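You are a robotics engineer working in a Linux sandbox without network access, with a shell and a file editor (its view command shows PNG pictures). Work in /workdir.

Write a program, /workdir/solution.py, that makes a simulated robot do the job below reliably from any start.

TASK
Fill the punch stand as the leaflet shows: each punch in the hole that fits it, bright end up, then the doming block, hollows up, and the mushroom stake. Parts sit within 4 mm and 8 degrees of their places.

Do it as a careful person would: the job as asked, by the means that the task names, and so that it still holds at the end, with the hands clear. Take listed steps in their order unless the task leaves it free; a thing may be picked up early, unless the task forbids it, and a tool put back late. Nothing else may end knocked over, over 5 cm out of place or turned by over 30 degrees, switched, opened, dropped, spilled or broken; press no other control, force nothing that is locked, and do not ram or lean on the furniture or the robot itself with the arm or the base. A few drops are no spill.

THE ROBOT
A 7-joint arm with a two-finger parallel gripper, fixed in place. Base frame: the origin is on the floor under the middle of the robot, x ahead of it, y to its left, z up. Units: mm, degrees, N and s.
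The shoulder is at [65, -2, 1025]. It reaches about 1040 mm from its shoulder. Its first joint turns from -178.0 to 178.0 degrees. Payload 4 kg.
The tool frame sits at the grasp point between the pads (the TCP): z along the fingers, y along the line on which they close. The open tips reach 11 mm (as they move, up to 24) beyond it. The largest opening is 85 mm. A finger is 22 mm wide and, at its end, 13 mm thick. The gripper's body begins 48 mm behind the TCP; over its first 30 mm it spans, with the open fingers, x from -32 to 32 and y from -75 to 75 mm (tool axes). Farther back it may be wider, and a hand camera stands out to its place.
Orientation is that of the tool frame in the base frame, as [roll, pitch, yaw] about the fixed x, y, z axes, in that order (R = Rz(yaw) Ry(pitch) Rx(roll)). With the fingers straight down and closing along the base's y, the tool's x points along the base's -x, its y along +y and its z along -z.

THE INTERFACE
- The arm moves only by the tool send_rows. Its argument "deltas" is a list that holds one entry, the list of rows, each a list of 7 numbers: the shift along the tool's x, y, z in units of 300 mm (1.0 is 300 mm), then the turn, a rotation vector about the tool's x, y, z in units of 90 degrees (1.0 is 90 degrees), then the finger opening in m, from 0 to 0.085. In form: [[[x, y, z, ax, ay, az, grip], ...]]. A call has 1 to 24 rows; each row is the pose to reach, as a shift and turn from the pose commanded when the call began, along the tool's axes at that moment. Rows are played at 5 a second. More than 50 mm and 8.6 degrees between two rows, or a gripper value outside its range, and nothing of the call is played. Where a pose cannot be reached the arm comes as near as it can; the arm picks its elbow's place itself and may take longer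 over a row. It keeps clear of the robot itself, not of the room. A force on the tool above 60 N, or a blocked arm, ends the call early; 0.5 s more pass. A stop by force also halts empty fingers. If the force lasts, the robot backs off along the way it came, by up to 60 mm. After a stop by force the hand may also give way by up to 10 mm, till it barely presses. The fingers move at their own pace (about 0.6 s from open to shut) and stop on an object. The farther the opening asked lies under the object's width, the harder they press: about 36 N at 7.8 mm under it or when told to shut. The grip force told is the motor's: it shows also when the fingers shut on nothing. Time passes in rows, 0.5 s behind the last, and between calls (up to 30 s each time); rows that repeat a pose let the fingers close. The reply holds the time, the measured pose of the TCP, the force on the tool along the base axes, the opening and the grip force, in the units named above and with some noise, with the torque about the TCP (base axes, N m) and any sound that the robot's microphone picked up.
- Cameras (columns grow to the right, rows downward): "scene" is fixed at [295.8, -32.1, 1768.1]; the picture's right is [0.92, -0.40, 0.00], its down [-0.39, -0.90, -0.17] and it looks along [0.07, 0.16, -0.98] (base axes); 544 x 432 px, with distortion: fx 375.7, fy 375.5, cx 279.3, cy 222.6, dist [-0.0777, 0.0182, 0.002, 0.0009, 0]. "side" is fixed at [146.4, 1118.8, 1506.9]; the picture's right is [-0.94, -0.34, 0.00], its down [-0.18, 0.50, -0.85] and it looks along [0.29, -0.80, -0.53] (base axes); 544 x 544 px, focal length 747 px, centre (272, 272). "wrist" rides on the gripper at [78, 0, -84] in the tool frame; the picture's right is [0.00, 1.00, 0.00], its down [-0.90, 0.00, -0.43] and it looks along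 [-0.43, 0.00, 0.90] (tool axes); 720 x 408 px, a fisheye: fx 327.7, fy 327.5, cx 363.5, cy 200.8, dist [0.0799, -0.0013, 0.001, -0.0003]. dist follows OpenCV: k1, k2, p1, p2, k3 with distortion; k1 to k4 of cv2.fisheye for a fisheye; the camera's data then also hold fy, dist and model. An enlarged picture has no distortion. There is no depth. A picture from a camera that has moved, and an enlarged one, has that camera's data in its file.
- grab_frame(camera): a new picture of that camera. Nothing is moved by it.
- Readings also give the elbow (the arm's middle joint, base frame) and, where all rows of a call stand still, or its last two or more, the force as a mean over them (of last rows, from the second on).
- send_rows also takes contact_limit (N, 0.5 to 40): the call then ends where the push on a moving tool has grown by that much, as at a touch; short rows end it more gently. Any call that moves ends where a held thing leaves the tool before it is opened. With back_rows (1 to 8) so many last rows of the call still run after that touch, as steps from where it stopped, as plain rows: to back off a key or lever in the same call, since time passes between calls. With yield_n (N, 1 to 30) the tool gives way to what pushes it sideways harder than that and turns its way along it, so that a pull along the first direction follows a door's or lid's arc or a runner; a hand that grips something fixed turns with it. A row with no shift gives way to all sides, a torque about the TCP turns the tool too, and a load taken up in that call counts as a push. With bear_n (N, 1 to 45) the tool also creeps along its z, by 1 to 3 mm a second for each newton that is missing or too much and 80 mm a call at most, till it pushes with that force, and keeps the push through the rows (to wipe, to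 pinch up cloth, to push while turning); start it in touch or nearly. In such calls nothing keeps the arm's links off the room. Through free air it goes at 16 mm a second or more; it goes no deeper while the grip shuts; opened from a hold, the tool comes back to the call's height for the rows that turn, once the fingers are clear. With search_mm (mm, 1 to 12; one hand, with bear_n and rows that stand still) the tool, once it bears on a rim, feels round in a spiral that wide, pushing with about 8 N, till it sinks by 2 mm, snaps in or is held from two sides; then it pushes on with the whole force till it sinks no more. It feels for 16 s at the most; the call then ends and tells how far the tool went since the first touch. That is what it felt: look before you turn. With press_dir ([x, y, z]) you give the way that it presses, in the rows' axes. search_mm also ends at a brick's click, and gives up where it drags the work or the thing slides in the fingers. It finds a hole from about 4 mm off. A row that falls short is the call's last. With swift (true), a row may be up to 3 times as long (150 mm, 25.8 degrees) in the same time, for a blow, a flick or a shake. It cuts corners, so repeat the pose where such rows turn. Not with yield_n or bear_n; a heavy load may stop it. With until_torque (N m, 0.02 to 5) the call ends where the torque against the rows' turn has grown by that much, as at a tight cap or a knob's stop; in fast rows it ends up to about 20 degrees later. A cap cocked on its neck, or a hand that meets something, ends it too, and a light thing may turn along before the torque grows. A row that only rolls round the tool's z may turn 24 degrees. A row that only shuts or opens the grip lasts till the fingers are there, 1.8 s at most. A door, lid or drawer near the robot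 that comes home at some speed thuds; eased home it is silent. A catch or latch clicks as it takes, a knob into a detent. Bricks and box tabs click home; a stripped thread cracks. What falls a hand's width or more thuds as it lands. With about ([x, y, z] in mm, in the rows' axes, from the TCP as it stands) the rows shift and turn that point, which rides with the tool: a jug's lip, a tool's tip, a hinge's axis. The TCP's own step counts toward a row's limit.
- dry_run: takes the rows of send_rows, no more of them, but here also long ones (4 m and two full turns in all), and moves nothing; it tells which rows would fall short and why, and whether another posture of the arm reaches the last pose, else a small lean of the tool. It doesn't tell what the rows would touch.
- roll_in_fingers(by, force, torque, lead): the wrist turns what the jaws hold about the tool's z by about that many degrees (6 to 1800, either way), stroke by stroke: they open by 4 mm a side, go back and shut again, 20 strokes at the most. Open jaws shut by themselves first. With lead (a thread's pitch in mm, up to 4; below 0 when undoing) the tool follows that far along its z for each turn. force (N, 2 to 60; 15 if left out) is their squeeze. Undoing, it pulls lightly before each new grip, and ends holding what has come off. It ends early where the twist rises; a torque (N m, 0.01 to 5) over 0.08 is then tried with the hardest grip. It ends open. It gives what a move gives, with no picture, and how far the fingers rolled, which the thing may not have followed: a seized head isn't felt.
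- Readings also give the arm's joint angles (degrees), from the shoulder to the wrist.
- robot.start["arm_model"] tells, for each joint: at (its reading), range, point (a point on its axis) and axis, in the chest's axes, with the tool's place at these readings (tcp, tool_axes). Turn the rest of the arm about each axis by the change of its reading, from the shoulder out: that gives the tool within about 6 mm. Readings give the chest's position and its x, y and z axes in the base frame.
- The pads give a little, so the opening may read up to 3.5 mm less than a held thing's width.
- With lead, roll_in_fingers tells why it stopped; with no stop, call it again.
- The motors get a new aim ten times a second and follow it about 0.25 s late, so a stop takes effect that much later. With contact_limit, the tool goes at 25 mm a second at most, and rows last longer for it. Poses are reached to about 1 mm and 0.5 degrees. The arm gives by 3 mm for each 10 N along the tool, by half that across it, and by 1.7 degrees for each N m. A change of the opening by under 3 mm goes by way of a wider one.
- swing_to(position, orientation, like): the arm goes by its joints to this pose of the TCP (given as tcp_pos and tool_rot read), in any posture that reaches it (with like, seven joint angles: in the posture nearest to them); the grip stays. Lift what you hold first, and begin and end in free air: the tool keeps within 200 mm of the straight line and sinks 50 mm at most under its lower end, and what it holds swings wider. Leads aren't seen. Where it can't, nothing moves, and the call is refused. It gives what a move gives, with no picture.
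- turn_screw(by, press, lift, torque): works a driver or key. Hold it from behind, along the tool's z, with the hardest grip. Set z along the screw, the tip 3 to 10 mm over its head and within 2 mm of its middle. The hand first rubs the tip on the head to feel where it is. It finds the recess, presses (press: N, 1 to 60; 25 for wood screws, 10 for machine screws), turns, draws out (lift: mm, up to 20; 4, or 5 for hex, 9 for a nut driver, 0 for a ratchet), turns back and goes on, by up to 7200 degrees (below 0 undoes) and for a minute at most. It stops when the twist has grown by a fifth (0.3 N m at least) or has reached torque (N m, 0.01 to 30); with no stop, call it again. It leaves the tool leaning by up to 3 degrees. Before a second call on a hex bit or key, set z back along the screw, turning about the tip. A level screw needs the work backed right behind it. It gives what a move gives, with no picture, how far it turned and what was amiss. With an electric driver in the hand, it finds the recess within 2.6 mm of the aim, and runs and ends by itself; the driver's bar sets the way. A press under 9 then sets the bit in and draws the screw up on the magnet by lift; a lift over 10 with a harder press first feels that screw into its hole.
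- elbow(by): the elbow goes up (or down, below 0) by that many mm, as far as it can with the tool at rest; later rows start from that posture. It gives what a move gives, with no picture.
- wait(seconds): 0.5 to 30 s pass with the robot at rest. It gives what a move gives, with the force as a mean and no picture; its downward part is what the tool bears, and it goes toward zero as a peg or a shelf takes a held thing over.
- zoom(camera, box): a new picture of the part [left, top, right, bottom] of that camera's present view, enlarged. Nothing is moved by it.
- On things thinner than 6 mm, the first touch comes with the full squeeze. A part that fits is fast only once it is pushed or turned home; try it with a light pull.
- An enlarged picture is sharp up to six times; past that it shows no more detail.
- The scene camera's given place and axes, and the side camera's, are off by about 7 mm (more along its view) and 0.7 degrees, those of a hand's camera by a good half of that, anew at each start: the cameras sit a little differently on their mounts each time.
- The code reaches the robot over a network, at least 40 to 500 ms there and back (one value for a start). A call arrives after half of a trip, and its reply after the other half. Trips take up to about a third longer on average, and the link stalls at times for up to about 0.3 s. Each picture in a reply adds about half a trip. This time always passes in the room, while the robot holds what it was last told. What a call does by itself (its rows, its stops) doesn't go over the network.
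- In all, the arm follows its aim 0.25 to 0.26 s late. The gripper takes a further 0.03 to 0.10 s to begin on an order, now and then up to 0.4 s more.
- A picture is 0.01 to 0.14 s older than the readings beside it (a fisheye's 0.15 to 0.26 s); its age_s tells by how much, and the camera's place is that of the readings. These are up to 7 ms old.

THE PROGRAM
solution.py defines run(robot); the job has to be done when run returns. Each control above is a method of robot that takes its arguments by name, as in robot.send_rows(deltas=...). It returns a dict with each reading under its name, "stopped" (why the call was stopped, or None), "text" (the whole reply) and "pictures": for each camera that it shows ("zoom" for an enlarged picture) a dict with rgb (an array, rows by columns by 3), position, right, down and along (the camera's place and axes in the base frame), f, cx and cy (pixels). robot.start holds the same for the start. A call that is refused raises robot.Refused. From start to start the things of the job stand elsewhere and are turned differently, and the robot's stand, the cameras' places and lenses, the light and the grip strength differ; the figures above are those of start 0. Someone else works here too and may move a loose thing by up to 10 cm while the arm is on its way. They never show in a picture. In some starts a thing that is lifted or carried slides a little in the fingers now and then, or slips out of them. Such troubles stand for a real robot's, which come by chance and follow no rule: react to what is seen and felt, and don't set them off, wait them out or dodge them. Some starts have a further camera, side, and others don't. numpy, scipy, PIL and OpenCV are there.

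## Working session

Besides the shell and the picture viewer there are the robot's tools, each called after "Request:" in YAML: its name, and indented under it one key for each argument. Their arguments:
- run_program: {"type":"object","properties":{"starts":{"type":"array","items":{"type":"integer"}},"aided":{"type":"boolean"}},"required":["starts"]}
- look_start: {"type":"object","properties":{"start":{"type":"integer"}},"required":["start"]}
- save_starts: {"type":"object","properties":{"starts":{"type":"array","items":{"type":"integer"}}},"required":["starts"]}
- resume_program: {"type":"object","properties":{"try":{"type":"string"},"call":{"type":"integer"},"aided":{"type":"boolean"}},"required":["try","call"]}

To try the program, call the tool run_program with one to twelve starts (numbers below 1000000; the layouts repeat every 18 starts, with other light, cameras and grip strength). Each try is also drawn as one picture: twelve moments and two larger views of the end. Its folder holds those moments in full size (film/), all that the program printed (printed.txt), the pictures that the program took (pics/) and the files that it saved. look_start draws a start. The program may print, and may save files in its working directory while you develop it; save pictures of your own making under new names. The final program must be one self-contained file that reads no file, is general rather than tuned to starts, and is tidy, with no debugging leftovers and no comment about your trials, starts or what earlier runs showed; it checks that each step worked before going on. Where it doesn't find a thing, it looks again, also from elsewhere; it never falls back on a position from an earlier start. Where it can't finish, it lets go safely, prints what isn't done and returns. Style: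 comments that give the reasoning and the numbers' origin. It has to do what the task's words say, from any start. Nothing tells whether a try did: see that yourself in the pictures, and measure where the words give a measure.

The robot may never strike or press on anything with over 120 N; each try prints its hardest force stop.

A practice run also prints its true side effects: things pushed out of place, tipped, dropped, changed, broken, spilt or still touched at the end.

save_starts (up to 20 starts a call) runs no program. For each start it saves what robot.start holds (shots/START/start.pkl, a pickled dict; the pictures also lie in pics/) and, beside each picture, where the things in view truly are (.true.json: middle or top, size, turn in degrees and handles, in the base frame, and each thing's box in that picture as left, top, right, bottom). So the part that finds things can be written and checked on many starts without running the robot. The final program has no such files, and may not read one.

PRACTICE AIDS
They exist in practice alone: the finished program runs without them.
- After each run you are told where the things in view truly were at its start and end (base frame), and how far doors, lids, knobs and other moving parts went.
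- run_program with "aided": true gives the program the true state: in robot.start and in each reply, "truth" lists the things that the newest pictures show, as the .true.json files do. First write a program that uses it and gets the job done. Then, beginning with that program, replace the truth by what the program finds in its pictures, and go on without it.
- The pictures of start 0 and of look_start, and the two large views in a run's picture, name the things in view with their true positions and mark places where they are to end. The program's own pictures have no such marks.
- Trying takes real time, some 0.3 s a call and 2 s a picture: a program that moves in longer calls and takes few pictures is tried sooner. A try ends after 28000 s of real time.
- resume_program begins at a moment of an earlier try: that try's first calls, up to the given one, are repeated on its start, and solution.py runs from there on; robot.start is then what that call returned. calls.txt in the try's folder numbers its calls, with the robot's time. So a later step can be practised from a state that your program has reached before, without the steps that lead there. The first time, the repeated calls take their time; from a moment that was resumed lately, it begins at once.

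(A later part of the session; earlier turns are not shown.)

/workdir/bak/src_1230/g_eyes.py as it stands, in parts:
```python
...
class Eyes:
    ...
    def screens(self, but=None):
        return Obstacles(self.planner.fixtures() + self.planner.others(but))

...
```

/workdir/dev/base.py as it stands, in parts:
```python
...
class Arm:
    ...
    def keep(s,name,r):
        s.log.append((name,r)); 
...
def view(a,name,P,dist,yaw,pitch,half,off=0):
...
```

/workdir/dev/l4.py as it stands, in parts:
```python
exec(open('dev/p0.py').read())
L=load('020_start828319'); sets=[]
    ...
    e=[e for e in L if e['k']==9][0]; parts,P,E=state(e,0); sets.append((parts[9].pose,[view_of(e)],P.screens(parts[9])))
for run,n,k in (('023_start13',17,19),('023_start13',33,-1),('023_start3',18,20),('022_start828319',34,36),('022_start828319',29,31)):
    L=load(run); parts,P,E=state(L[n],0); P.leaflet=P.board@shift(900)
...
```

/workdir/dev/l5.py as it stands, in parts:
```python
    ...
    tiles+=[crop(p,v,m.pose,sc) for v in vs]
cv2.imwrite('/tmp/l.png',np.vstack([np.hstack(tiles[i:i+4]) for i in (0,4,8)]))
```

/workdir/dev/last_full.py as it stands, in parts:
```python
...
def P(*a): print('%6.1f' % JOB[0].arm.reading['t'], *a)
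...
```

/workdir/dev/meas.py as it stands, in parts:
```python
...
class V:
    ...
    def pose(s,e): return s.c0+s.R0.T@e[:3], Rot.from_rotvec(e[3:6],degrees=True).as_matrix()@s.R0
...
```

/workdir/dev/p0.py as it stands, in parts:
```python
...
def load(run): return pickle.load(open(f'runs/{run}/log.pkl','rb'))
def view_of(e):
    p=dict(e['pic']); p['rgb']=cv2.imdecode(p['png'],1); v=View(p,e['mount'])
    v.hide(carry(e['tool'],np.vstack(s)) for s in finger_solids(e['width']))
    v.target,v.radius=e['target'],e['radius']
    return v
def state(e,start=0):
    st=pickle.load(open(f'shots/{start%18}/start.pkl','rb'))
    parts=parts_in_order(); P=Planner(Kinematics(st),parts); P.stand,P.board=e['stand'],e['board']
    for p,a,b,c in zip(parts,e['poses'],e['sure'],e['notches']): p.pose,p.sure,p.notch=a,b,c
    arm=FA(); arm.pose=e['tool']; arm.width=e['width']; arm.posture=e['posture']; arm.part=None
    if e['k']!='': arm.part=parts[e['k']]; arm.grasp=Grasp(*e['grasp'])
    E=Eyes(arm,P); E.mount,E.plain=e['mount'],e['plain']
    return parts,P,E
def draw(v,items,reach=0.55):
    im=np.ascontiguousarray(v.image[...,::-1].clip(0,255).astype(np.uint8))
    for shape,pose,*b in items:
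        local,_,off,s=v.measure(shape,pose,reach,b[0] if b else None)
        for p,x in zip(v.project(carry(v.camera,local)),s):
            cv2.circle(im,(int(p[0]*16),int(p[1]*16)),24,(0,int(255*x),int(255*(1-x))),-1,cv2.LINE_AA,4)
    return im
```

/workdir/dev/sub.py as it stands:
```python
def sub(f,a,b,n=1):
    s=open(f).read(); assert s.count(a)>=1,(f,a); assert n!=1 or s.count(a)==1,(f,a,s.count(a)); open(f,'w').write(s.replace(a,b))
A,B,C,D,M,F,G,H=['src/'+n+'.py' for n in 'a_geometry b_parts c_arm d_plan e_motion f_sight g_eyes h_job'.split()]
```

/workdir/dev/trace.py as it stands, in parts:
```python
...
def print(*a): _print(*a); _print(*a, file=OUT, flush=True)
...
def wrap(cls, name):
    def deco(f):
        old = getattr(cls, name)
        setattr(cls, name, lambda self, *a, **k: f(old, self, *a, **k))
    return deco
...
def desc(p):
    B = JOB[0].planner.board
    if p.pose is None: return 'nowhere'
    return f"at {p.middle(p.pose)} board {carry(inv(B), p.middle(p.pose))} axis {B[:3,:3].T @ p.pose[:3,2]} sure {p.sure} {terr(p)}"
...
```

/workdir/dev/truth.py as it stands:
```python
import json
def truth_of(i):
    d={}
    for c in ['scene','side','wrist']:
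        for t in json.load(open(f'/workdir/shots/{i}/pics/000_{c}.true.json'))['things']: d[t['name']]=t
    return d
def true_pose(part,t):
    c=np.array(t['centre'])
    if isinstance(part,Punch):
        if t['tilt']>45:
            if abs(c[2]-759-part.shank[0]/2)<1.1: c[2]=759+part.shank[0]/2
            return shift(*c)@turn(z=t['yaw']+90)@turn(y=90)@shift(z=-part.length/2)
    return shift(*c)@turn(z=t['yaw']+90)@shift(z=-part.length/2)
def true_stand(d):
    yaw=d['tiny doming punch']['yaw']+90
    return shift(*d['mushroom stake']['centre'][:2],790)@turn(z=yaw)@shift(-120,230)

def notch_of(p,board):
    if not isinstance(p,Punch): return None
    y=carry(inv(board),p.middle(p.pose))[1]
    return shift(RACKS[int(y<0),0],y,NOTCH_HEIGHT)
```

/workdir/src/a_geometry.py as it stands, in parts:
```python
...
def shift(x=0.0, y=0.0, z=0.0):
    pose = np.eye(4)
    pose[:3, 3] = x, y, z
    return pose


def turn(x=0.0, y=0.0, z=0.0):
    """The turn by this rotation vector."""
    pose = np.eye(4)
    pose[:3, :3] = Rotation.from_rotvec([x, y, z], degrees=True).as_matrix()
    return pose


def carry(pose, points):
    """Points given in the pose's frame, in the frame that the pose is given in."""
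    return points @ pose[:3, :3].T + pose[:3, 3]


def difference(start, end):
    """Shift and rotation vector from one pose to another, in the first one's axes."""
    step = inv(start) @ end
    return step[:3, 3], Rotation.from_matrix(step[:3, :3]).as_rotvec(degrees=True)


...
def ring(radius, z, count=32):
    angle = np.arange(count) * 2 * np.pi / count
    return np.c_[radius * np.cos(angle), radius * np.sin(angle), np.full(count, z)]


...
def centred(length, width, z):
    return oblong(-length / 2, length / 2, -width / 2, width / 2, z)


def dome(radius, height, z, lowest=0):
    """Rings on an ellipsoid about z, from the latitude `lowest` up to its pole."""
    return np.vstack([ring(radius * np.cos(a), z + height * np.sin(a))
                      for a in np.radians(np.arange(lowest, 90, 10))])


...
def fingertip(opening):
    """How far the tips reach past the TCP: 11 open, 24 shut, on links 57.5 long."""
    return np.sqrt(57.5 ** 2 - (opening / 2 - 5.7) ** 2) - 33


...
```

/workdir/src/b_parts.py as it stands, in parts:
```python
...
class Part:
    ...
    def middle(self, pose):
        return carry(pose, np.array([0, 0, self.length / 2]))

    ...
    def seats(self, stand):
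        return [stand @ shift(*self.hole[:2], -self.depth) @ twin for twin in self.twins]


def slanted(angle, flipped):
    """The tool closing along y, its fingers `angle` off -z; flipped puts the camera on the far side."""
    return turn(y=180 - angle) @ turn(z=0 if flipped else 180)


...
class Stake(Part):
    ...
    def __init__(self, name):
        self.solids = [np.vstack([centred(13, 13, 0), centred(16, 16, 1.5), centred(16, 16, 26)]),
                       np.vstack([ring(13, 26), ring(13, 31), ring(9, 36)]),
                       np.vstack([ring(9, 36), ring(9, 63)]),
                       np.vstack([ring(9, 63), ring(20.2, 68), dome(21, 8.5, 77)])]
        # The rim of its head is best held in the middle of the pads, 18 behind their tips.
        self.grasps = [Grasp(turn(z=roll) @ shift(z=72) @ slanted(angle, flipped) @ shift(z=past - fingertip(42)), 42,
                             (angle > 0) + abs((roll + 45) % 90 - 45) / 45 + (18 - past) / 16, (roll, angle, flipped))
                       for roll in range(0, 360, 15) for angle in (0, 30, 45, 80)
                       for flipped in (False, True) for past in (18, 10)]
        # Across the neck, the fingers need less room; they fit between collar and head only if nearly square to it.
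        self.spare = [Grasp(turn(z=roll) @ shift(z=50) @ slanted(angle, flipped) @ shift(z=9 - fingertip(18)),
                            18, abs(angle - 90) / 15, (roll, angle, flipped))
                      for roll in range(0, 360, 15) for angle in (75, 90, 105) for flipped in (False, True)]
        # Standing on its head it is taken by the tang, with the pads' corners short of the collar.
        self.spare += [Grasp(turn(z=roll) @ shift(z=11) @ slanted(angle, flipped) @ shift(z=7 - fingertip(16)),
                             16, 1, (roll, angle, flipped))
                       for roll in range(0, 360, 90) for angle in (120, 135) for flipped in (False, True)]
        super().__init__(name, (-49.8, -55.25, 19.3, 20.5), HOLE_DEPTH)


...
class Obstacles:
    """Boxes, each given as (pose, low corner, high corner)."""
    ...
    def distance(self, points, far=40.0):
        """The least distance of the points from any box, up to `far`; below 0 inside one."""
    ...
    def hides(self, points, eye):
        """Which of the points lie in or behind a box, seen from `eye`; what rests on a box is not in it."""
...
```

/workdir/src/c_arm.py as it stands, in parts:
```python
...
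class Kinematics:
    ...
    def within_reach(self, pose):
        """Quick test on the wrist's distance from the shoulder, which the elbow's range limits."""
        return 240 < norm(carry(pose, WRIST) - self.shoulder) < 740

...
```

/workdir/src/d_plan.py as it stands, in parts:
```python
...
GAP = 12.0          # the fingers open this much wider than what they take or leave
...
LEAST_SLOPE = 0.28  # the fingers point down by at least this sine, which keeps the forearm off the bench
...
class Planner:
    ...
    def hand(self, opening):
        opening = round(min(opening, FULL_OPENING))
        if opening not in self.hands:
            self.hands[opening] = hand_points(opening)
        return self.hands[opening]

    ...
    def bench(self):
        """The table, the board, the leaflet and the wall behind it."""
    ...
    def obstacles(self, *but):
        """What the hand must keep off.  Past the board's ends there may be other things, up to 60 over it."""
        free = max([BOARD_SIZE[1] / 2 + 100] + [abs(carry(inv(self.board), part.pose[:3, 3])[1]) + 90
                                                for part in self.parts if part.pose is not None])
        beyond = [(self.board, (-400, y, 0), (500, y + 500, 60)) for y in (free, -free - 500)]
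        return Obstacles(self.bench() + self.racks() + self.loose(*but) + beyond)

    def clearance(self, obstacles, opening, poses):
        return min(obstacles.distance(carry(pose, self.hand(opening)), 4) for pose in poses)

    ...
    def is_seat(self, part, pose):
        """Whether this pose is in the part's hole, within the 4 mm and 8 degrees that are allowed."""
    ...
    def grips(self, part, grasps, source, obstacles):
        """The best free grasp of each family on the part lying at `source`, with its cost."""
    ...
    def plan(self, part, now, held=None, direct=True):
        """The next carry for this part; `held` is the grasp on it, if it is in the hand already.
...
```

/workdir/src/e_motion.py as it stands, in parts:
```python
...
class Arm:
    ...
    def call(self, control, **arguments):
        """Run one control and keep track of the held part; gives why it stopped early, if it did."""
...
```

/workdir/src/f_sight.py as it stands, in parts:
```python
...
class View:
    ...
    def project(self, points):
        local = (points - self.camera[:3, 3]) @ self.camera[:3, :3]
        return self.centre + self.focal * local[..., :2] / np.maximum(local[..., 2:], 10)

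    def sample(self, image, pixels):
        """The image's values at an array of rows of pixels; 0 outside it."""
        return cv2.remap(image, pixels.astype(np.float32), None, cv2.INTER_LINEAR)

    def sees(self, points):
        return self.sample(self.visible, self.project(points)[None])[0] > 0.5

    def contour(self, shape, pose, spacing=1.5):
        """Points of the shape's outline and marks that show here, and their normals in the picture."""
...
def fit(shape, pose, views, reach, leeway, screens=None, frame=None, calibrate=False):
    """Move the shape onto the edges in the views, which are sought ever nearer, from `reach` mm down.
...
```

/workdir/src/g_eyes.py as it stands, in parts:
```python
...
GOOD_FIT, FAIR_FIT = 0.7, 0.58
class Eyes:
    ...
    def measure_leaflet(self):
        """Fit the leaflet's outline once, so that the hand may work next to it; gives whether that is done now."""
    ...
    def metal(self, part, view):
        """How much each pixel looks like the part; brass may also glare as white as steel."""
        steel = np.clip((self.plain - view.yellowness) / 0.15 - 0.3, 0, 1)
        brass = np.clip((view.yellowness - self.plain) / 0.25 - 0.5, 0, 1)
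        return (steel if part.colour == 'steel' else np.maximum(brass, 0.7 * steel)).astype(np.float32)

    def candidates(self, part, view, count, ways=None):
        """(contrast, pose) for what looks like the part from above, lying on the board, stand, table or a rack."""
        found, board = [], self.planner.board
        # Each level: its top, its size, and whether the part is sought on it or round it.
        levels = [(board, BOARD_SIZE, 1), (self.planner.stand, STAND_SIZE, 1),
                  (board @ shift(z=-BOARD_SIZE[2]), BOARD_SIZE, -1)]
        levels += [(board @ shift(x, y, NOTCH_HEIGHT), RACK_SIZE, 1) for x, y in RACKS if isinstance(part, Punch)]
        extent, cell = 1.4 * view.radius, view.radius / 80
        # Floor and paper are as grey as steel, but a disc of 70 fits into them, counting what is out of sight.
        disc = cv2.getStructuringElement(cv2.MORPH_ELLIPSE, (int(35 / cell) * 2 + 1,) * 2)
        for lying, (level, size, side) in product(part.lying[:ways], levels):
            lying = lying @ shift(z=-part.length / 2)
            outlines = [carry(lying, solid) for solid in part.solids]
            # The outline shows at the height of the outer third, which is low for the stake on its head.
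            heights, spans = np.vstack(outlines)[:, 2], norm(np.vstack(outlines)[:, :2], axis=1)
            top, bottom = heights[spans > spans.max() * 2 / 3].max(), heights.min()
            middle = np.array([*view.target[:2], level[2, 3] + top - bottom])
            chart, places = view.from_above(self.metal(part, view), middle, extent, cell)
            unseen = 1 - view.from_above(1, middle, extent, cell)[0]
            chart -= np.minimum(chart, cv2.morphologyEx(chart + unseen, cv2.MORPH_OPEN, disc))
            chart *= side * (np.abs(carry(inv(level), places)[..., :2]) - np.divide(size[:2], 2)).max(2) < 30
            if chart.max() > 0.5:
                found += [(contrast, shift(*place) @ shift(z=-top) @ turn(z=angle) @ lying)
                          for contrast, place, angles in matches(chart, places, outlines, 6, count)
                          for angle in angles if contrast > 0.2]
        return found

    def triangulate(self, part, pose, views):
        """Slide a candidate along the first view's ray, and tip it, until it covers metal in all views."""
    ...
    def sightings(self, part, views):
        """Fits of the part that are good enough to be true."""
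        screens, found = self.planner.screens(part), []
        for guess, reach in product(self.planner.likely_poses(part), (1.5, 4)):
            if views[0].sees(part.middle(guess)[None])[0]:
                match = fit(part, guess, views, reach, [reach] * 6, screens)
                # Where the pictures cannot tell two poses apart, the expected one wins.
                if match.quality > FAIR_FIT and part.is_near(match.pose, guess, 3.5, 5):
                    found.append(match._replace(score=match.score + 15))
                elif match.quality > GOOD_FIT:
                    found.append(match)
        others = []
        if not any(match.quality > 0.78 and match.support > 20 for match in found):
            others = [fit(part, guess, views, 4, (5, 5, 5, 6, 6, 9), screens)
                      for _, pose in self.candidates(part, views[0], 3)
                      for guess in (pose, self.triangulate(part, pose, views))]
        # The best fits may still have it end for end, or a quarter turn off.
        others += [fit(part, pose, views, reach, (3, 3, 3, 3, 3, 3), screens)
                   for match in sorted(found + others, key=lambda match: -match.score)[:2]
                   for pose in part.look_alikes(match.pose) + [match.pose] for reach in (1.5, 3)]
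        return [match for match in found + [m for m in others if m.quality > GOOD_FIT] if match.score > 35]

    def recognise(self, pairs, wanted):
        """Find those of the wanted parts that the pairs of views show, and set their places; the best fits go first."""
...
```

```bash
cd /workdir && export OMP_NUM_THREADS=1 OPENBLAS_NUM_THREADS=1 && python3 - <<'E'
exec(open('dev/sub.py').read())
sub(B,"centred(16, 16, 26)]),","centred(16, 16, 27)]),")
sub(B,"np.vstack([ring(13, 26), ring(13, 31), ring(9, 36)]),","np.vstack([ring(13, 27), ring(13, 31), ring(9.2, 36)]),")
sub(B,"np.vstack([ring(9, 36), ring(9, 63)]),","np.vstack([ring(9.2, 36), ring(9.2, 59)]),")
sub(B,"np.vstack([ring(9, 63), ring(20.2, 68), dome(21, 8.5, 77)])]","np.vstack([ring(9.2, 59), ring(20, 68), dome(21, 8.5, 77)])]")
sub(B,"shift(z=50) @ slanted","shift(z=48) @ slanted")
E
cat > dev/l6.py <<'E'
exec(open('dev/p0.py').read())
L=load('023_start13'); parts,P,E=state(L[-1],13); p=parts[9]; ob0=None
vs=[view_of(L[31]),view_of(L[32])]; print([e['tag'] for e in L[29:]])
E.look=lambda *a,**k: vs.pop(0); print(E.measure_leaflet(), difference(P.board,P.leaflet))
ob=P.obstacles(p); print(carry(inv(P.board),p.middle(p.pose)), 'roll',p.pose[2,:3])
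print('grips',P.grips(p,p.grasps,p.pose,ob).__len__(),P.grips(p,p.spare,p.pose,ob).__len__())
rows=[]
for g in p.grasps+p.spare:
    pick=p.pose@g.pose
    if pick[2,2]<-LEAST_SLOPE:
        rows.append((round(P.clearance(ob,g.width+GAP,[pick]),1),g.family,P.arm.within_reach(pick),round(P.clearance(ob,g.width+GAP,[pick@shift(z=-d) for d in (12,25,45)]),1),[round(Obstacles([b]).distance(carry(pick,P.hand(g.width+GAP))),1) for b in P.bench()]))
for r in sorted(rows,key=lambda r:-r[0])[:12]: print(*r)
try: print(P.plan(p,E.arm.posture).grasp.family)
except Setback as e: print(e)
L=load('023_start3'); parts,P,E=state(L[32],3); p=parts[9]; vs=[view_of(L[32]),view_of(L[33])]; E.look=lambda *a,**k: vs.pop(0); print(E.measure_leaflet(), difference(P.board,P.leaflet))
for n in (34,42):
    ms=sorted(E.sightings(p,[view_of(L[n]),view_of(L[n+1])]),key=lambda m:-m.score); print(n,[(round(m.score),round(m.quality,2),round(m.support),p.middle(m.pose)) for m in ms[:3]])
    print([(round(c,2),p.middle(q)) for c,q in E.candidates(p,view_of(L[n]),3) if norm(p.middle(q)-[765,-225,745])<30])
mont=[cv2.resize(x,(400,400)) for n in (34,35,42,43) for x in [draw(view_of(L[n]),[])]]; m2=[cv2.resize(np.repeat(E.metal(p,view_of(L[n]))[...,None]*255,3,2).astype(np.uint8),(400,400)) for n in (34,35,42,43)]
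cv2.imwrite('/tmp/l.png',np.vstack([np.hstack(mont),np.hstack(m2)]))
E
python3 dev/l6.py
```

```text
['inspect', 'inspect', 'measure_leaflet', 'measure_leaflet', 'inspect', 'inspect', 'run']
True (array([214.8,   5.6, -15. ]), array([-0. , -0. ,  1.6]))
[ 263.7 -256.3   -0.7] roll [-1.   0.   0.2]
grips 0 0
0.0 (15, 80, False) True 4 [np.float64(0.0), 40.0, np.float64(3.2), np.float64(10.8)]
0.0 (15, 80, True) True 4 [np.float64(0.0), 40.0, np.float64(3.2), 40.0]
-1.3 (0, 105, False) True 2.4 [np.float64(2.4), 40.0, np.float64(-1.3), 40.0]
-1.3 (0, 105, True) True 2.4 [np.float64(2.4), 40.0, np.float64(-1.3), 40.0]
-1.6 (15, 75, False) True 4 [np.float64(-1.6), 40.0, np.float64(10.4), np.float64(24.7)]
-1.6 (15, 75, True) True 4 [np.float64(-1.6), 40.0, np.float64(10.4), np.float64(36.7)]
-2.3 (15, 90, False) True 4 [np.float64(-2.3), 40.0, np.float64(13.1), 40.0]
-2.3 (15, 90, True) True 4 [np.float64(-2.3), 40.0, np.float64(13.1), 40.0]
-3.2 (0, 120, False) True 4 [np.float64(-3.2), np.float64(12.7), np.float64(19.4), 40.0]
-4.0 (0, 90, False) True -1.4 [np.float64(4.5), 40.0, np.float64(-4.0), 40.0]
-4.0 (0, 90, True) True -1.4 [np.float64(4.5), 40.0, np.float64(-4.0), 40.0]
-4.3 (15, 105, False) True 4 [np.float64(-4.3), 40.0, np.float64(13.2), 40.0]
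the arm cannot take it anywhere from where it is
True (array([222.8, -17.8, -15. ]), array([ 0. , -0. , -2.4]))
34 []
[(np.float32(0.52), array([ 763.7, -219.5,  745.3])), (np.float32(0.49), array([ 763.7, -219.5,  748.1])), (np.float32(0.49), array([ 763.7, -219.5,  748.1]))]
42 []
[(np.float32(0.49), array([ 767.6, -231.5,  745.3])), (np.float32(0.3), array([ 743.1, -236.7,  745.3])), (np.float32(0.3), array([ 743.1, -236.7,  745.3])), (np.float32(0.44), array([ 764.1, -233.2,  748.1])), (np.float32(0.44), array([ 764.1, -233.2,  748.1])), (np.float32(0.28), array([ 739.6, -238.5,  748.1])), (np.float32(0.28), array([ 739.6, -238.5,  748.1])), (np.float32(0.44), array([ 764.1, -233.2,  748.1])), (np.float32(0.44), array([ 764.1, -233.2,  748.1])), (np.float32(0.28), array([ 739.6, -238.5,  748.1])), (np.float32(0.28), array([ 739.6, -238.5,  748.1]))]
```

View /tmp/l.png

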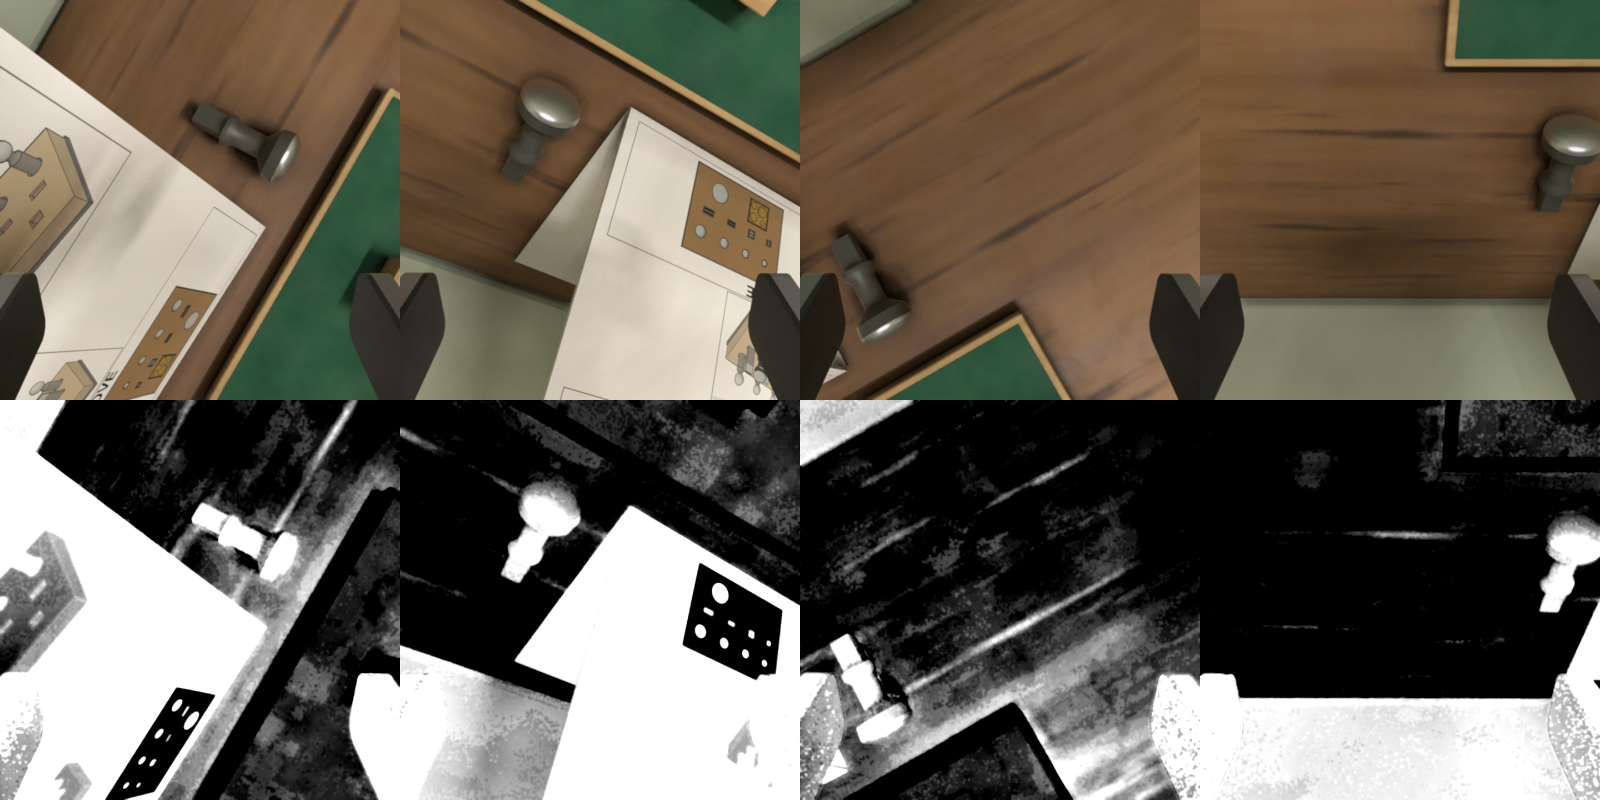

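```bash
cd /workdir && export OMP_NUM_THREADS=1 OPENBLAS_NUM_THREADS=1 && cat > dev/l7.py <<'E'
# regression of recognition from scratch on logged pairs: variant old/new
exec(open('dev/p0.py').read())
variant=sys.argv[1]
src=open('src/g_eyes.py').read()
if variant!='old':
    src=src.replace("heights[spans > spans.max() * 2 / 3].max()","heights[spans > spans.max() * 2 / 3].mean()")
exec(src)
runs='010_start46 010_start50 011_start57 011_start62 012_start57 012_start71 012_start58 016_start251103 020_start828319 022_start828319 023_start13 023_start3'.split()
for run in runs:
    L=load(run); n=0; seen=set()
    while n<len(L)-1:
        e=L[n]
        if e['tag'] in('inspect','survey','<listcomp>') and L[n+1]['tag']==e['tag'] and 'target' in e and e['stand'] is not None and np.allclose(e['target'],L[n+1].get('target',0)) and e['truth']:
            T={t['name']:t for t in e['truth']}; vs=None
            for k in range(10):
                parts,P,E=state(e,0); p=parts[k]; t=T.get(p.name)
                if not t: continue
                c=np.array(t['centre']); key=(k,*np.round(c/3),*np.round(e['target'][:2]/40))
                if key in seen or norm(c[:2]-p.middle(p.seats(P.stand)[0])[:2])<4: continue
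                vs=vs or [view_of(e),view_of(L[n+1])]
                if not all(v.sees(c[None])[0] for v in vs): continue
                if e['tag']!='inspect' and (hash((n,k,len(run)))%3): continue
                seen.add(key); p.pose=None; P.leaflet=P.board@shift(900)
                ms=sorted(E.sightings(p,vs),key=lambda m:-m.score); ok=[m for m in ms if norm(p.middle(m.pose)-c)<3.5]
                print(run,n,p.name[:8].replace(' ','_'),'%.0f'%norm(c[:2]-e['target'][:2]),'MISS 0' if not ok else ('ok' if ok[0] is ms[0] else 'second')+' %.0f'%ok[0].score,flush=True)
            n+=1
        n+=1
E
(python3 dev/l7.py old > /tmp/old.txt 2>&1 &) ; (python3 dev/l7.py new > /tmp/new.txt 2>&1 &); sleep 560; wc -l /tmp/old.txt /tmp/new.txt; tail -2 /tmp/old.txt
```

```text
  56 /tmp/old.txt
  56 /tmp/new.txt
 112 total
011_start57 49 wide_lin 4 ok 201
011_start57 49 slim_pla 51 ok 179
```

```bash
cd /workdir && cat > dev/drops.py <<'E'

# practice only: let parts fall at random moments of a carry, to exercise the recovery
DROPS={}; RG=[]
@wrap(Job,'__init__')
def _(old,self,robot):
    old(self,robot); R=np.random.default_rng(int(robot.start['pictures']['scene']['rgb'].sum())); RG.append(R)
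    for k in [*R.choice(8,3,replace=False),8,9,9]: DROPS[self.parts[k].name]=DROPS.get(self.parts[k].name,0)+1
@wrap(Arm,'swing')
def _(old,self,posture,halvings=3):
    p=self.part
    if p is not None and DROPS.get(p.name,0)>0 and RG[0].random()<0.4:
        DROPS[p.name]-=1
        old(self,self.posture+(posture-self.posture)*RG[0].uniform(.1,1),halvings)
        P('INJECT',p.name,desc(p)[:90])
        self.robot.send_rows(deltas=[[[0]*6+[min(self.width+7,85)/1000]]*3])
        self.call('send_rows',deltas=[[[0]*6+[0]]*4])
    return old(self,posture,halvings)
E
sleep 570; wc -l /tmp/old.txt /tmp/new.txt; tail -1 /tmp/old.txt
```

```text
 118 /tmp/old.txt
 117 /tmp/new.txt
 235 total
012_start71 33 doming_b 121 ok 193
```

```bash
for i in $(seq 56); do pgrep -f l7.py >/dev/null || break; sleep 10; done; wc -l /tmp/old.txt /tmp/new.txt; tail -1 /tmp/old.txt; for f in old new; do awk '{print $5}' /tmp/$f.txt | sort | uniq -c | tr '\n' ' '; echo; done; paste /tmp/old.txt /tmp/new.txt | awk '$5!="ok"||$11!="ok"||($6-$12)^2>100{print $1,$2,$3,$4,$5,$6,"->",$11,$12}'
```

```text
  167 /tmp/old.txt
  167 /tmp/new.txt
  334 total
020_start828319 40 doming_b 127 MISS 0
      5 MISS     162 ok 
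      5 MISS     162 ok 
010_start50 33 broad_pl 143 MISS 0 -> MISS 0
010_start50 43 slim_pla 105 MISS 0 -> ok 136
010_start50 60 doming_b 154 ok 236 -> MISS 0
011_start57 13 slim_pla 172 MISS 0 -> ok 116
011_start57 57 doming_b 104 ok 174 -> MISS 0
012_start57 9 doming_b 102 ok 105 -> ok 202
012_start58 27 broad_pl 96 ok 199 -> ok 144
016_start251103 22 narrow_l 145 ok 148 -> MISS 0
016_start251103 24 medium_d 111 MISS 0 -> ok 108
020_start828319 10 mushroom 98 ok 77 -> MISS 0
020_start828319 40 doming_b 127 MISS 0 -> ok 93
```

```bash
cd /workdir; export OMP_NUM_THREADS=1 OPENBLAS_NUM_THREADS=1; for i in $(seq 30); do pgrep -f l7.py >/dev/null || break; sleep 10; done; paste /tmp/old.txt /tmp/new.txt | awk '$5!="ok"||$11!="ok"||($6-$12)^2>100{print $1,$2,$3,$4,$5,$6,"->",$11,$12}' | tee /tmp/hard.txt | tail -n +12
cat > dev/l8.py <<'E'
exec(open('dev/p0.py').read())
src=open('src/g_eyes.py').read()
if sys.argv[1]=='new': src=src.replace("heights[spans > spans.max() * 2 / 3].max()","heights[spans > spans.max() * 2 / 3].mean()")
exec(src)
for l in open('/tmp/hard.txt'):
    run,n,name=l.split()[:3]; n=int(n); L=load(run); e=L[n]; parts,P,E=state(e,0); p=[x for x in parts if x.name[:8].replace(' ','_')==name][0]
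    c=np.array([t for t in e['truth'] if t['name']==p.name][0]['centre']); vs=[view_of(e),view_of(L[n+1])]; p.pose=None; P.leaflet=P.board@shift(900); sc=P.screens(p)
    C=[q for _,q in E.candidates(p,vs[0],3) if norm(p.middle(q)[:2]-c[:2])<20]; G=[g for q in C for g in (q,E.triangulate(p,q,vs))]
    out=[]
    for reach in (4,8):
        ms=[fit(p,g,vs,reach,(5,5,5,6,6,9),sc) for g in G]; ok=[m for m in ms if norm(p.middle(m.pose)-c)<3]
        out.append('%d: %d/%d %s'%(reach,len(ok),len(ms),[(round(m.score),round(float(m.quality),2)) for m in sorted(ok,key=lambda m:-m.score)[:1]]))
    print(run,n,name,'nearest %.1f'%min([norm(p.middle(g)-c) for g in G]+[99]),*out,flush=True)
E
python3 dev/l8.py old > /tmp/a.txt & python3 dev/l8.py new > /tmp/b.txt; wait; cat /tmp/a.txt; echo; cat /tmp/b.txt
```

```text
022_start828319 7 mushroom 68 MISS 0 -> ok 155
023_start13 11 narrow_l 131 MISS 0 -> MISS 0
023_start13 13 slim_pla 156 MISS 0 -> MISS 0
010_start50 33 broad_pl nearest 13.2 4: 0/28 [] 8: 0/28 []
010_start50 43 slim_pla nearest 4.4 4: 0/28 [] 8: 3/28 [(111, 0.75)]
010_start50 60 doming_b nearest 3.0 4: 16/80 [(236, 0.9)] 8: 16/80 [(236, 0.9)]
011_start57 13 slim_pla nearest 7.9 4: 1/12 [(45, 0.55)] 8: 1/12 [(42, 0.57)]
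011_start57 57 doming_b nearest 4.5 4: 7/64 [(96, 0.63)] 8: 15/64 [(174, 0.8)]
012_start57 9 doming_b nearest 5.5 4: 13/48 [(37, 0.63)] 8: 16/48 [(202, 0.87)]
012_start58 27 broad_pl nearest 1.3 4: 8/8 [(199, 0.86)] 8: 8/8 [(138, 0.7)]
016_start251103 22 narrow_l nearest 1.9 4: 3/14 [(142, 0.92)] 8: 7/14 [(148, 0.95)]
016_start251103 24 medium_d nearest 10.6 4: 0/8 [] 8: 0/8 []
020_start828319 10 mushroom nearest 1.5 4: 8/22 [(76, 0.87)] 8: 8/22 [(75, 0.86)]
020_start828319 40 doming_b nearest 99.0 4: 0/0 [] 8: 0/0 []
022_start828319 7 mushroom nearest 6.5 4: 0/28 [] 8: 6/28 [(155, 0.92)]
023_start13 11 narrow_l nearest 14.6 4: 0/8 [] 8: 0/8 []
023_start13 13 slim_pla nearest 10.0 4: 0/16 [] 8: 8/16 [(66, 0.69)]

010_start50 33 broad_pl nearest 11.0 4: 0/24 [] 8: 0/24 []
010_start50 43 slim_pla nearest 4.5 4: 2/28 [(125, 0.8)] 8: 4/28 [(116, 0.77)]
010_start50 60 doming_b nearest 6.4 4: 0/64 [] 8: 2/64 [(237, 0.91)]
011_start57 13 slim_pla nearest 6.2 4: 4/12 [(55, 0.58)] 8: 3/12 [(51, 0.62)]
011_start57 57 doming_b nearest 2.0 4: 14/64 [(25, 0.46)] 8: 16/64 [(174, 0.8)]
012_start57 9 doming_b nearest 0.9 4: 15/64 [(202, 0.87)] 8: 15/64 [(202, 0.87)]
012_start58 27 broad_pl nearest 1.5 4: 7/8 [(135, 0.72)] 8: 8/8 [(144, 0.71)]
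016_start251103 22 narrow_l nearest 4.3 4: 0/10 [] 8: 5/10 [(141, 0.92)]
016_start251103 24 medium_d nearest 6.4 4: 1/8 [(82, 0.73)] 8: 3/8 [(106, 0.83)]
020_start828319 10 mushroom nearest 4.3 4: 4/16 [(27, 0.57)] 8: 4/16 [(75, 0.86)]
020_start828319 40 doming_b nearest 4.2 4: 14/48 [(92, 0.86)] 8: 0/48 []
022_start828319 7 mushroom nearest 1.4 4: 6/22 [(155, 0.92)] 8: 6/22 [(155, 0.92)]
023_start13 11 narrow_l nearest 15.0 4: 0/8 [] 8: 0/8 []
023_start13 13 slim_pla nearest 8.5 4: 0/16 [] 8: 3/16 [(119, 0.82)]
```

```bash
cd /workdir; export OMP_NUM_THREADS=1 OPENBLAS_NUM_THREADS=1; python3 - <<'E'
exec(open('dev/sub.py').read())
sub(G,'''            # The outline shows at the height of the outer third, which is low for the stake on its head.
            heights, spans = np.vstack(outlines)[:, 2], norm(np.vstack(outlines)[:, :2], axis=1)
            top, bottom = heights[spans > spans.max() * 2 / 3].max(), heights.min()
            middle = np.array([*view.target[:2], level[2, 3] + top - bottom])
''','''            # Seen from above, the outline lies at the mean height of the part's outer third.
            heights, spans = np.vstack(outlines)[:, 2], norm(np.vstack(outlines)[:, :2], axis=1)
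            waist = heights[spans > spans.max() * 2 / 3].mean()
            middle = np.array([*view.target[:2], level[2, 3] + waist - heights.min()])
''')
sub(G,"shift(*place) @ shift(z=-top) @","shift(*place) @ shift(z=-waist) @")
sub(G,'''            others = [fit(part, guess, views, 4, (5, 5, 5, 6, 6, 9), screens)
                      for _, pose in self.candidates(part, views[0], 3)
                      for guess in (pose, self.triangulate(part, pose, views))]
''','''            others = [fit(part, guess, views, reach, (5, 5, 5, 6, 6, 9), screens)
                      for _, pose in self.candidates(part, views[0], 3)
                      for guess in (pose, self.triangulate(part, pose, views)) for reach in (4, 8)]
''')
sub(B,'''shift(z=48) @ slanted(angle, flipped) @ shift(z=9 - fingertip(18)),
                            18, abs(angle - 90) / 15, (roll, angle, flipped))
                      for roll in range(0, 360, 15) for angle in (75, 90, 105) for flipped in (False, True)]
''','''shift(z=48) @ slanted(angle, flipped) @ shift(z=past - fingertip(18)),
                            18, abs(angle - 90) / 15 + (9 - past) / 5, (roll, angle, flipped))
                      for roll in range(0, 360, 15) for angle in (75, 90, 105)
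                      for flipped in (False, True) for past in (9, 4)]
''')
E
awk 'length>120{print FILENAME": "FNR}' src/*.py; python3 dev/l6.py | cut -c1-250 | grep -v "^-\|^0\.0"
cat > dev/l9.py <<'E'
# false finds: parts that are out of view, sought in logged pairs
exec(open('dev/p0.py').read())
N=0
for run in '023_start3 020_start828319 011_start57 012_start71'.split():
    L=load(run); n=0; T={}
    while n<len(L)-1:
        e=L[n]; T.update({t['name']:t for t in e['truth'] or []})
        if e['tag']=='inspect' and L[n+1]['tag']=='inspect' and np.allclose(e['target'],L[n+1]['target']):
            vs=[view_of(e),view_of(L[n+1])]
            for k in ((n//2*3)%10,(n//2*3+5)%10):
                parts,P,E=state(e,0); p=parts[k]
                if p.name not in T: continue
                c=np.array(T[p.name]['centre'])
                if norm(c[:2]-e['target'][:2])<260: continue
                p.pose=None; p.sure=False; P.leaflet=P.board@shift(215,0,-15); N+=1
                if E.recognise([vs],[p]): print('FALSE',run,n,p.name,p.sure,carry(inv(P.board),p.middle(p.pose)),flush=True)
            n+=1
        n+=1
    print(run,N,flush=True)
E
(python3 dev/l7.py old > /tmp/new2.txt 2>&1 &) ; (python3 dev/l9.py > /tmp/fp.txt 2>&1 &); sleep 500; cat /tmp/fp.txt
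```

```text
['inspect', 'inspect', 'measure_leaflet', 'measure_leaflet', 'inspect', 'inspect', 'run']
True (array([214.8,   5.6, -15. ]), array([-0. , -0. ,  1.6]))
[ 263.7 -256.3   -0.7] roll [-1.   0.   0.2]
grips 0 4
3.1 (15, 75, False) True 4 [np.float64(3.1), 40.0, np.float64(12.0), np.float64(24.2)]
3.1 (15, 75, True) True 4 [np.float64(3.1), 40.0, np.float64(12.0), np.float64(36.1)]
2.5 (15, 90, False) True 4 [np.float64(2.5), 40.0, np.float64(14.8), 40.0]
2.5 (15, 90, True) True 4 [np.float64(2.5), 40.0, np.float64(14.8), 40.0]
0.1 (0, 105, False) True 3.2 [np.float64(7.0), 40.0, np.float64(0.1), 40.0]
0.1 (0, 105, True) True 3.2 [np.float64(7.0), 40.0, np.float64(0.1), 40.0]
0.1 (15, 105, False) True 4 [np.float64(0.1), 40.0, np.float64(15.3), 40.0]
0.1 (15, 105, True) True 4 [np.float64(0.1), 40.0, np.float64(15.3), 40.0]
(15, 90, True, 'spare')
True (array([222.8, -17.8, -15. ]), array([ 0. , -0. , -2.4]))
34 [(106, np.float64(0.72), 114, array([ 764.9, -225.2,  745.4])), (106, np.float64(0.72), 114, array([ 764.9, -225.2,  745.4])), (106, np.float64(0.72), 113, array([ 764.9, -225.2,  745.4]))]
[(np.float32(0.56), array([ 761.9, -223. ,  745.3])), (np.float32(0.32), array([ 793.4, -223. ,  745.3])), (np.float32(0.32), array([ 793.4, -223. ,  745.3])), (np.float32(0.54), array([ 763.7, -223. ,  748.1])), (np.float32(0.33), array([ 739.2, -21
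42 [(104, np.float64(0.71), 110, array([ 765. , -224.9,  745.1])), (104, np.float64(0.71), 110, array([ 765. , -224.9,  745.1])), (104, np.float64(0.71), 111, array([ 765. , -224.9,  745.1]))]
[(np.float32(0.56), array([ 765.9, -224.5,  745.3])), (np.float32(0.35), array([ 793.9, -224.5,  745.3])), (np.float32(0.35), array([ 793.9, -224.5,  745.3])), (np.float32(0.52), array([ 765.9, -226.2,  748.1])), (np.float32(0.33), array([ 792.1, -22
FALSE 023_start3 11 tiny doming punch False [ 218.8 -154.5   -5.3]
FALSE 023_start3 28 medium doming punch False [ 221.5 -181.4   -7. ]
FALSE 023_start3 28 broad planisher True [ 222.2 -182.5   -0.7]
FALSE 023_start3 30 tiny doming punch False [ 219.4 -140.6   -5.8]
FALSE 023_start3 36 narrow liner False [ -40.5 -179.5   18.5]
FALSE 023_start3 54 slim planisher False [301.2 406.9  -7.7]
023_start3 30
FALSE 020_start828319 7 narrow liner False [  -0.7 -116.9    4.7]
FALSE 020_start828319 10 wide liner True [  21.5 -113.6    5.2]
```

```bash
cd /workdir; export OMP_NUM_THREADS=1 OPENBLAS_NUM_THREADS=1; pkill -f l9.py; python3 - <<'E'
exec(open('dev/sub.py').read())
sub(G,'''        return [match for match in found + [m for m in others if m.quality > GOOD_FIT] if match.score > 35]
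''','''        # One edge of some other thing can pass for a part that is sunk into it.
        found += [m for m in others if m.quality > GOOD_FIT and screens.distance(part.middle(m.pose)[None]) > 0]
        return [match for match in found if match.score > 35]
''')
sub('dev/l9.py',"P.leaflet=P.board@shift(215,0,-15); N+=1","N+=1\n                if 'leaflet' in T and n%4<2: t=T['leaflet']; P.leaflet=shift(*t['centre'])@turn(z=t['yaw']+90)@shift(-93,0,-133)")
sub('dev/l9.py',"T={}","T={t['name']:t for e in L for t in e['truth'] or [] if t['name']=='leaflet'}")
E
(python3 dev/l9.py > /tmp/fp.txt 2>&1 &); sleep 575; cat /tmp/fp.txt; wc -l /tmp/new2.txt
```

```text
023_start3 30
FALSE 020_start828319 16 narrow liner False [222.4 -96.6   3.6]
FALSE 020_start828319 26 narrow liner False [-179.3 -321.9   24. ]
FALSE 020_start828319 30 tiny doming punch True [-191.5 -293.3   -8.5]
FALSE 020_start828319 36 narrow liner False [300.5 408.2  -9.6]
FALSE 020_start828319 38 broad planisher False [ 32.7 140.2  60.2]
020_start828319 63
FALSE 011_start57 15 small doming punch True [-191.  -174.6  -14.7]
61 /tmp/new2.txt
```

```bash
sleep 578; cat /tmp/fp.txt; wc -l /tmp/new2.txt
```

```text
023_start3 30
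FALSE 020_start828319 16 narrow liner False [222.4 -96.6   3.6]
FALSE 020_start828319 26 narrow liner False [-179.3 -321.9   24. ]
FALSE 020_start828319 30 tiny doming punch True [-191.5 -293.3   -8.5]
FALSE 020_start828319 36 narrow liner False [300.5 408.2  -9.6]
FALSE 020_start828319 38 broad planisher False [ 32.7 140.2  60.2]
020_start828319 63
FALSE 011_start57 15 small doming punch True [-191.  -174.6  -14.7]
FALSE 011_start57 19 broad planisher True [-190.7  327.1   -0.7]
011_start57 89
012_start71 98
98 /tmp/new2.txt
```

```bash
cd /workdir; export OMP_NUM_THREADS=1 OPENBLAS_NUM_THREADS=1; cat > dev/l10.py <<'E'
exec(open('dev/p0.py').read())
def stats(E,p,pose,vs,sc):
    out=[]
    for v in vs:
        pts,nr=v.contour(p,pose,3); w=carry(pose,pts); keep=v.sees(w)&~sc.hides(w,v.camera[:3,3])
        if not keep.any(): out+=[np.nan]*2; continue
        o=nr@v.camera[:3,:2].T; m=E.metal(p,v)
        out+=[v.sample(m,v.project(w+d*o)[None])[0][keep].mean() for d in (-2,2)]
    return np.round(np.array(out)*100)
tiles=[]
for l in open('/tmp/fp.txt'):
    if not l.startswith('FALSE'): continue
    _,run,n,a,b=l.split()[:5]; n=int(n); L=load(run); e=L[n]; parts,P,E=state(e,0); p=[x for x in parts if x.name.startswith(a+' '+b)][0]; p.pose=None
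    T={t['name']:t for e in L for t in e['truth'] or [] if t['name']=='leaflet'}
    if T and n%4<2: t=T['leaflet']; P.leaflet=shift(*t['centre'])@turn(z=t['yaw']+90)@shift(-93,0,-133)
    vs=[view_of(e),view_of(L[n+1])]; sc=P.screens(p)
    for m in sorted(E.sightings(p,vs),key=lambda m:-m.score)[:1]:
        print('F',run,n,a,round(m.score),round(m.quality,2),round(m.support),stats(E,p,m.pose,vs,sc),flush=True); tiles+=[cv2.resize(draw(v,[(p,m.pose,sc)]),(400,400)) for v in vs]
while len(tiles)%4: tiles.append(tiles[0]*0)
cv2.imwrite('/tmp/l.png',np.vstack([np.hstack(tiles[i:i+4]) for i in range(0,len(tiles),4)]))
rows=[]
for run in sorted(glob.glob('runs/0[12]*/log.pkl')):
    run=run.split('/')[1]; L=load(run)
    for n in range(len(L)-2):
        e=L[n]
        if not(e['tag'] in('inspect','survey','<listcomp>') and 'target' in e and L[n+1]['tag']==e['tag'] and np.allclose(e['target'],L[n+1].get('target',0)) and e['truth']) or e['stand'] is None or 'sure' not in e or 'notches' not in e: continue
        f=L[min(n+(4 if e['tag']!='inspect' else 2),len(L)-1)]; T={t['name']:t for t in e['truth']}; vs=None
        parts,P,E=state(f,0); P.leaflet=P.board@shift(900)
        for p in parts:
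            if p.pose is None or p.name not in T or norm(p.middle(p.pose)-T[p.name]['centre'])>2.5 or P.is_seat(p,p.pose): continue
            vs=vs or [view_of(e),view_of(L[n+1])]
            if all(v.sees(p.middle(p.pose)[None])[0] for v in vs): rows.append((stats(E,p,p.pose,vs,P.screens(p)),run,n,p.name))
print(len(rows))
for r in sorted(rows,key=lambda r:np.nanmean(r[0][::2]-r[0][1::2]))[:14]: print(*r)
print()
for r in sorted(rows,key=lambda r:np.nanmean(r[0][::2]))[:8]: print(*r)
E
timeout 575 python3 dev/l10.py
```

```text
F 020_start828319 16 narrow 50 0.73 28 [ 77.  61.  87. 100.]
F 020_start828319 26 narrow 45 0.74 11 [46. 53.  4. 45.]
F 020_start828319 30 tiny 83 0.72 88 [53.  8. 72. 48.]
F 020_start828319 36 narrow 42 0.77 0 [100.  46.  nan  nan]
F 020_start828319 38 broad 37 0.82 0 [51.  9. nan nan]
F 011_start57 15 small 84 0.79 83 [43. 48. 39. 39.]
F 011_start57 19 broad 83 0.75 82 [79. 21.  5. 37.]
467
[55. 67. 55. 67.] 011_start57 29 doming block
[30. 68. 76. 62.] 012_start57 54 doming block
[34. 67. 75. 62.] 012_start57 48 doming block
[52. 67. 68. 71.] 016_start251103 46 doming block
[36. 68. 77. 62.] 012_start57 40 doming block
[46. 67. 74. 69.] 023_start3 58 doming block
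[86. 65. 34. 66.] 016_start251103 24 doming block
[45. 69. 88. 71.] 011_start57 68 doming block
[47. 67. 77. 62.] 016_start251103 43 doming block
[49. 68. 78. 62.] 016_start251103 54 doming block
[49. 67. 77. 62.] 016_start251103 65 doming block
[52. 67. 81. 68.] 016_start251103 57 doming block
[44. 60. 84. 69.] 012_start57 32 doming block
[46. 66. 84. 64.] 011_start57 57 doming block

[30. 68. 76. 62.] 012_start57 54 doming block
[34. 67. 75. 62.] 012_start57 48 doming block
[55. 67. 55. 67.] 011_start57 29 doming block
[36. 68. 77. 62.] 012_start57 40 doming block
[86. 65. 34. 66.] 016_start251103 24 doming block
[52. 67. 68. 71.] 016_start251103 46 doming block
[46. 67. 74. 69.] 023_start3 58 doming block
[69. 46. 54. 20.] 012_start71 11 narrow liner
```

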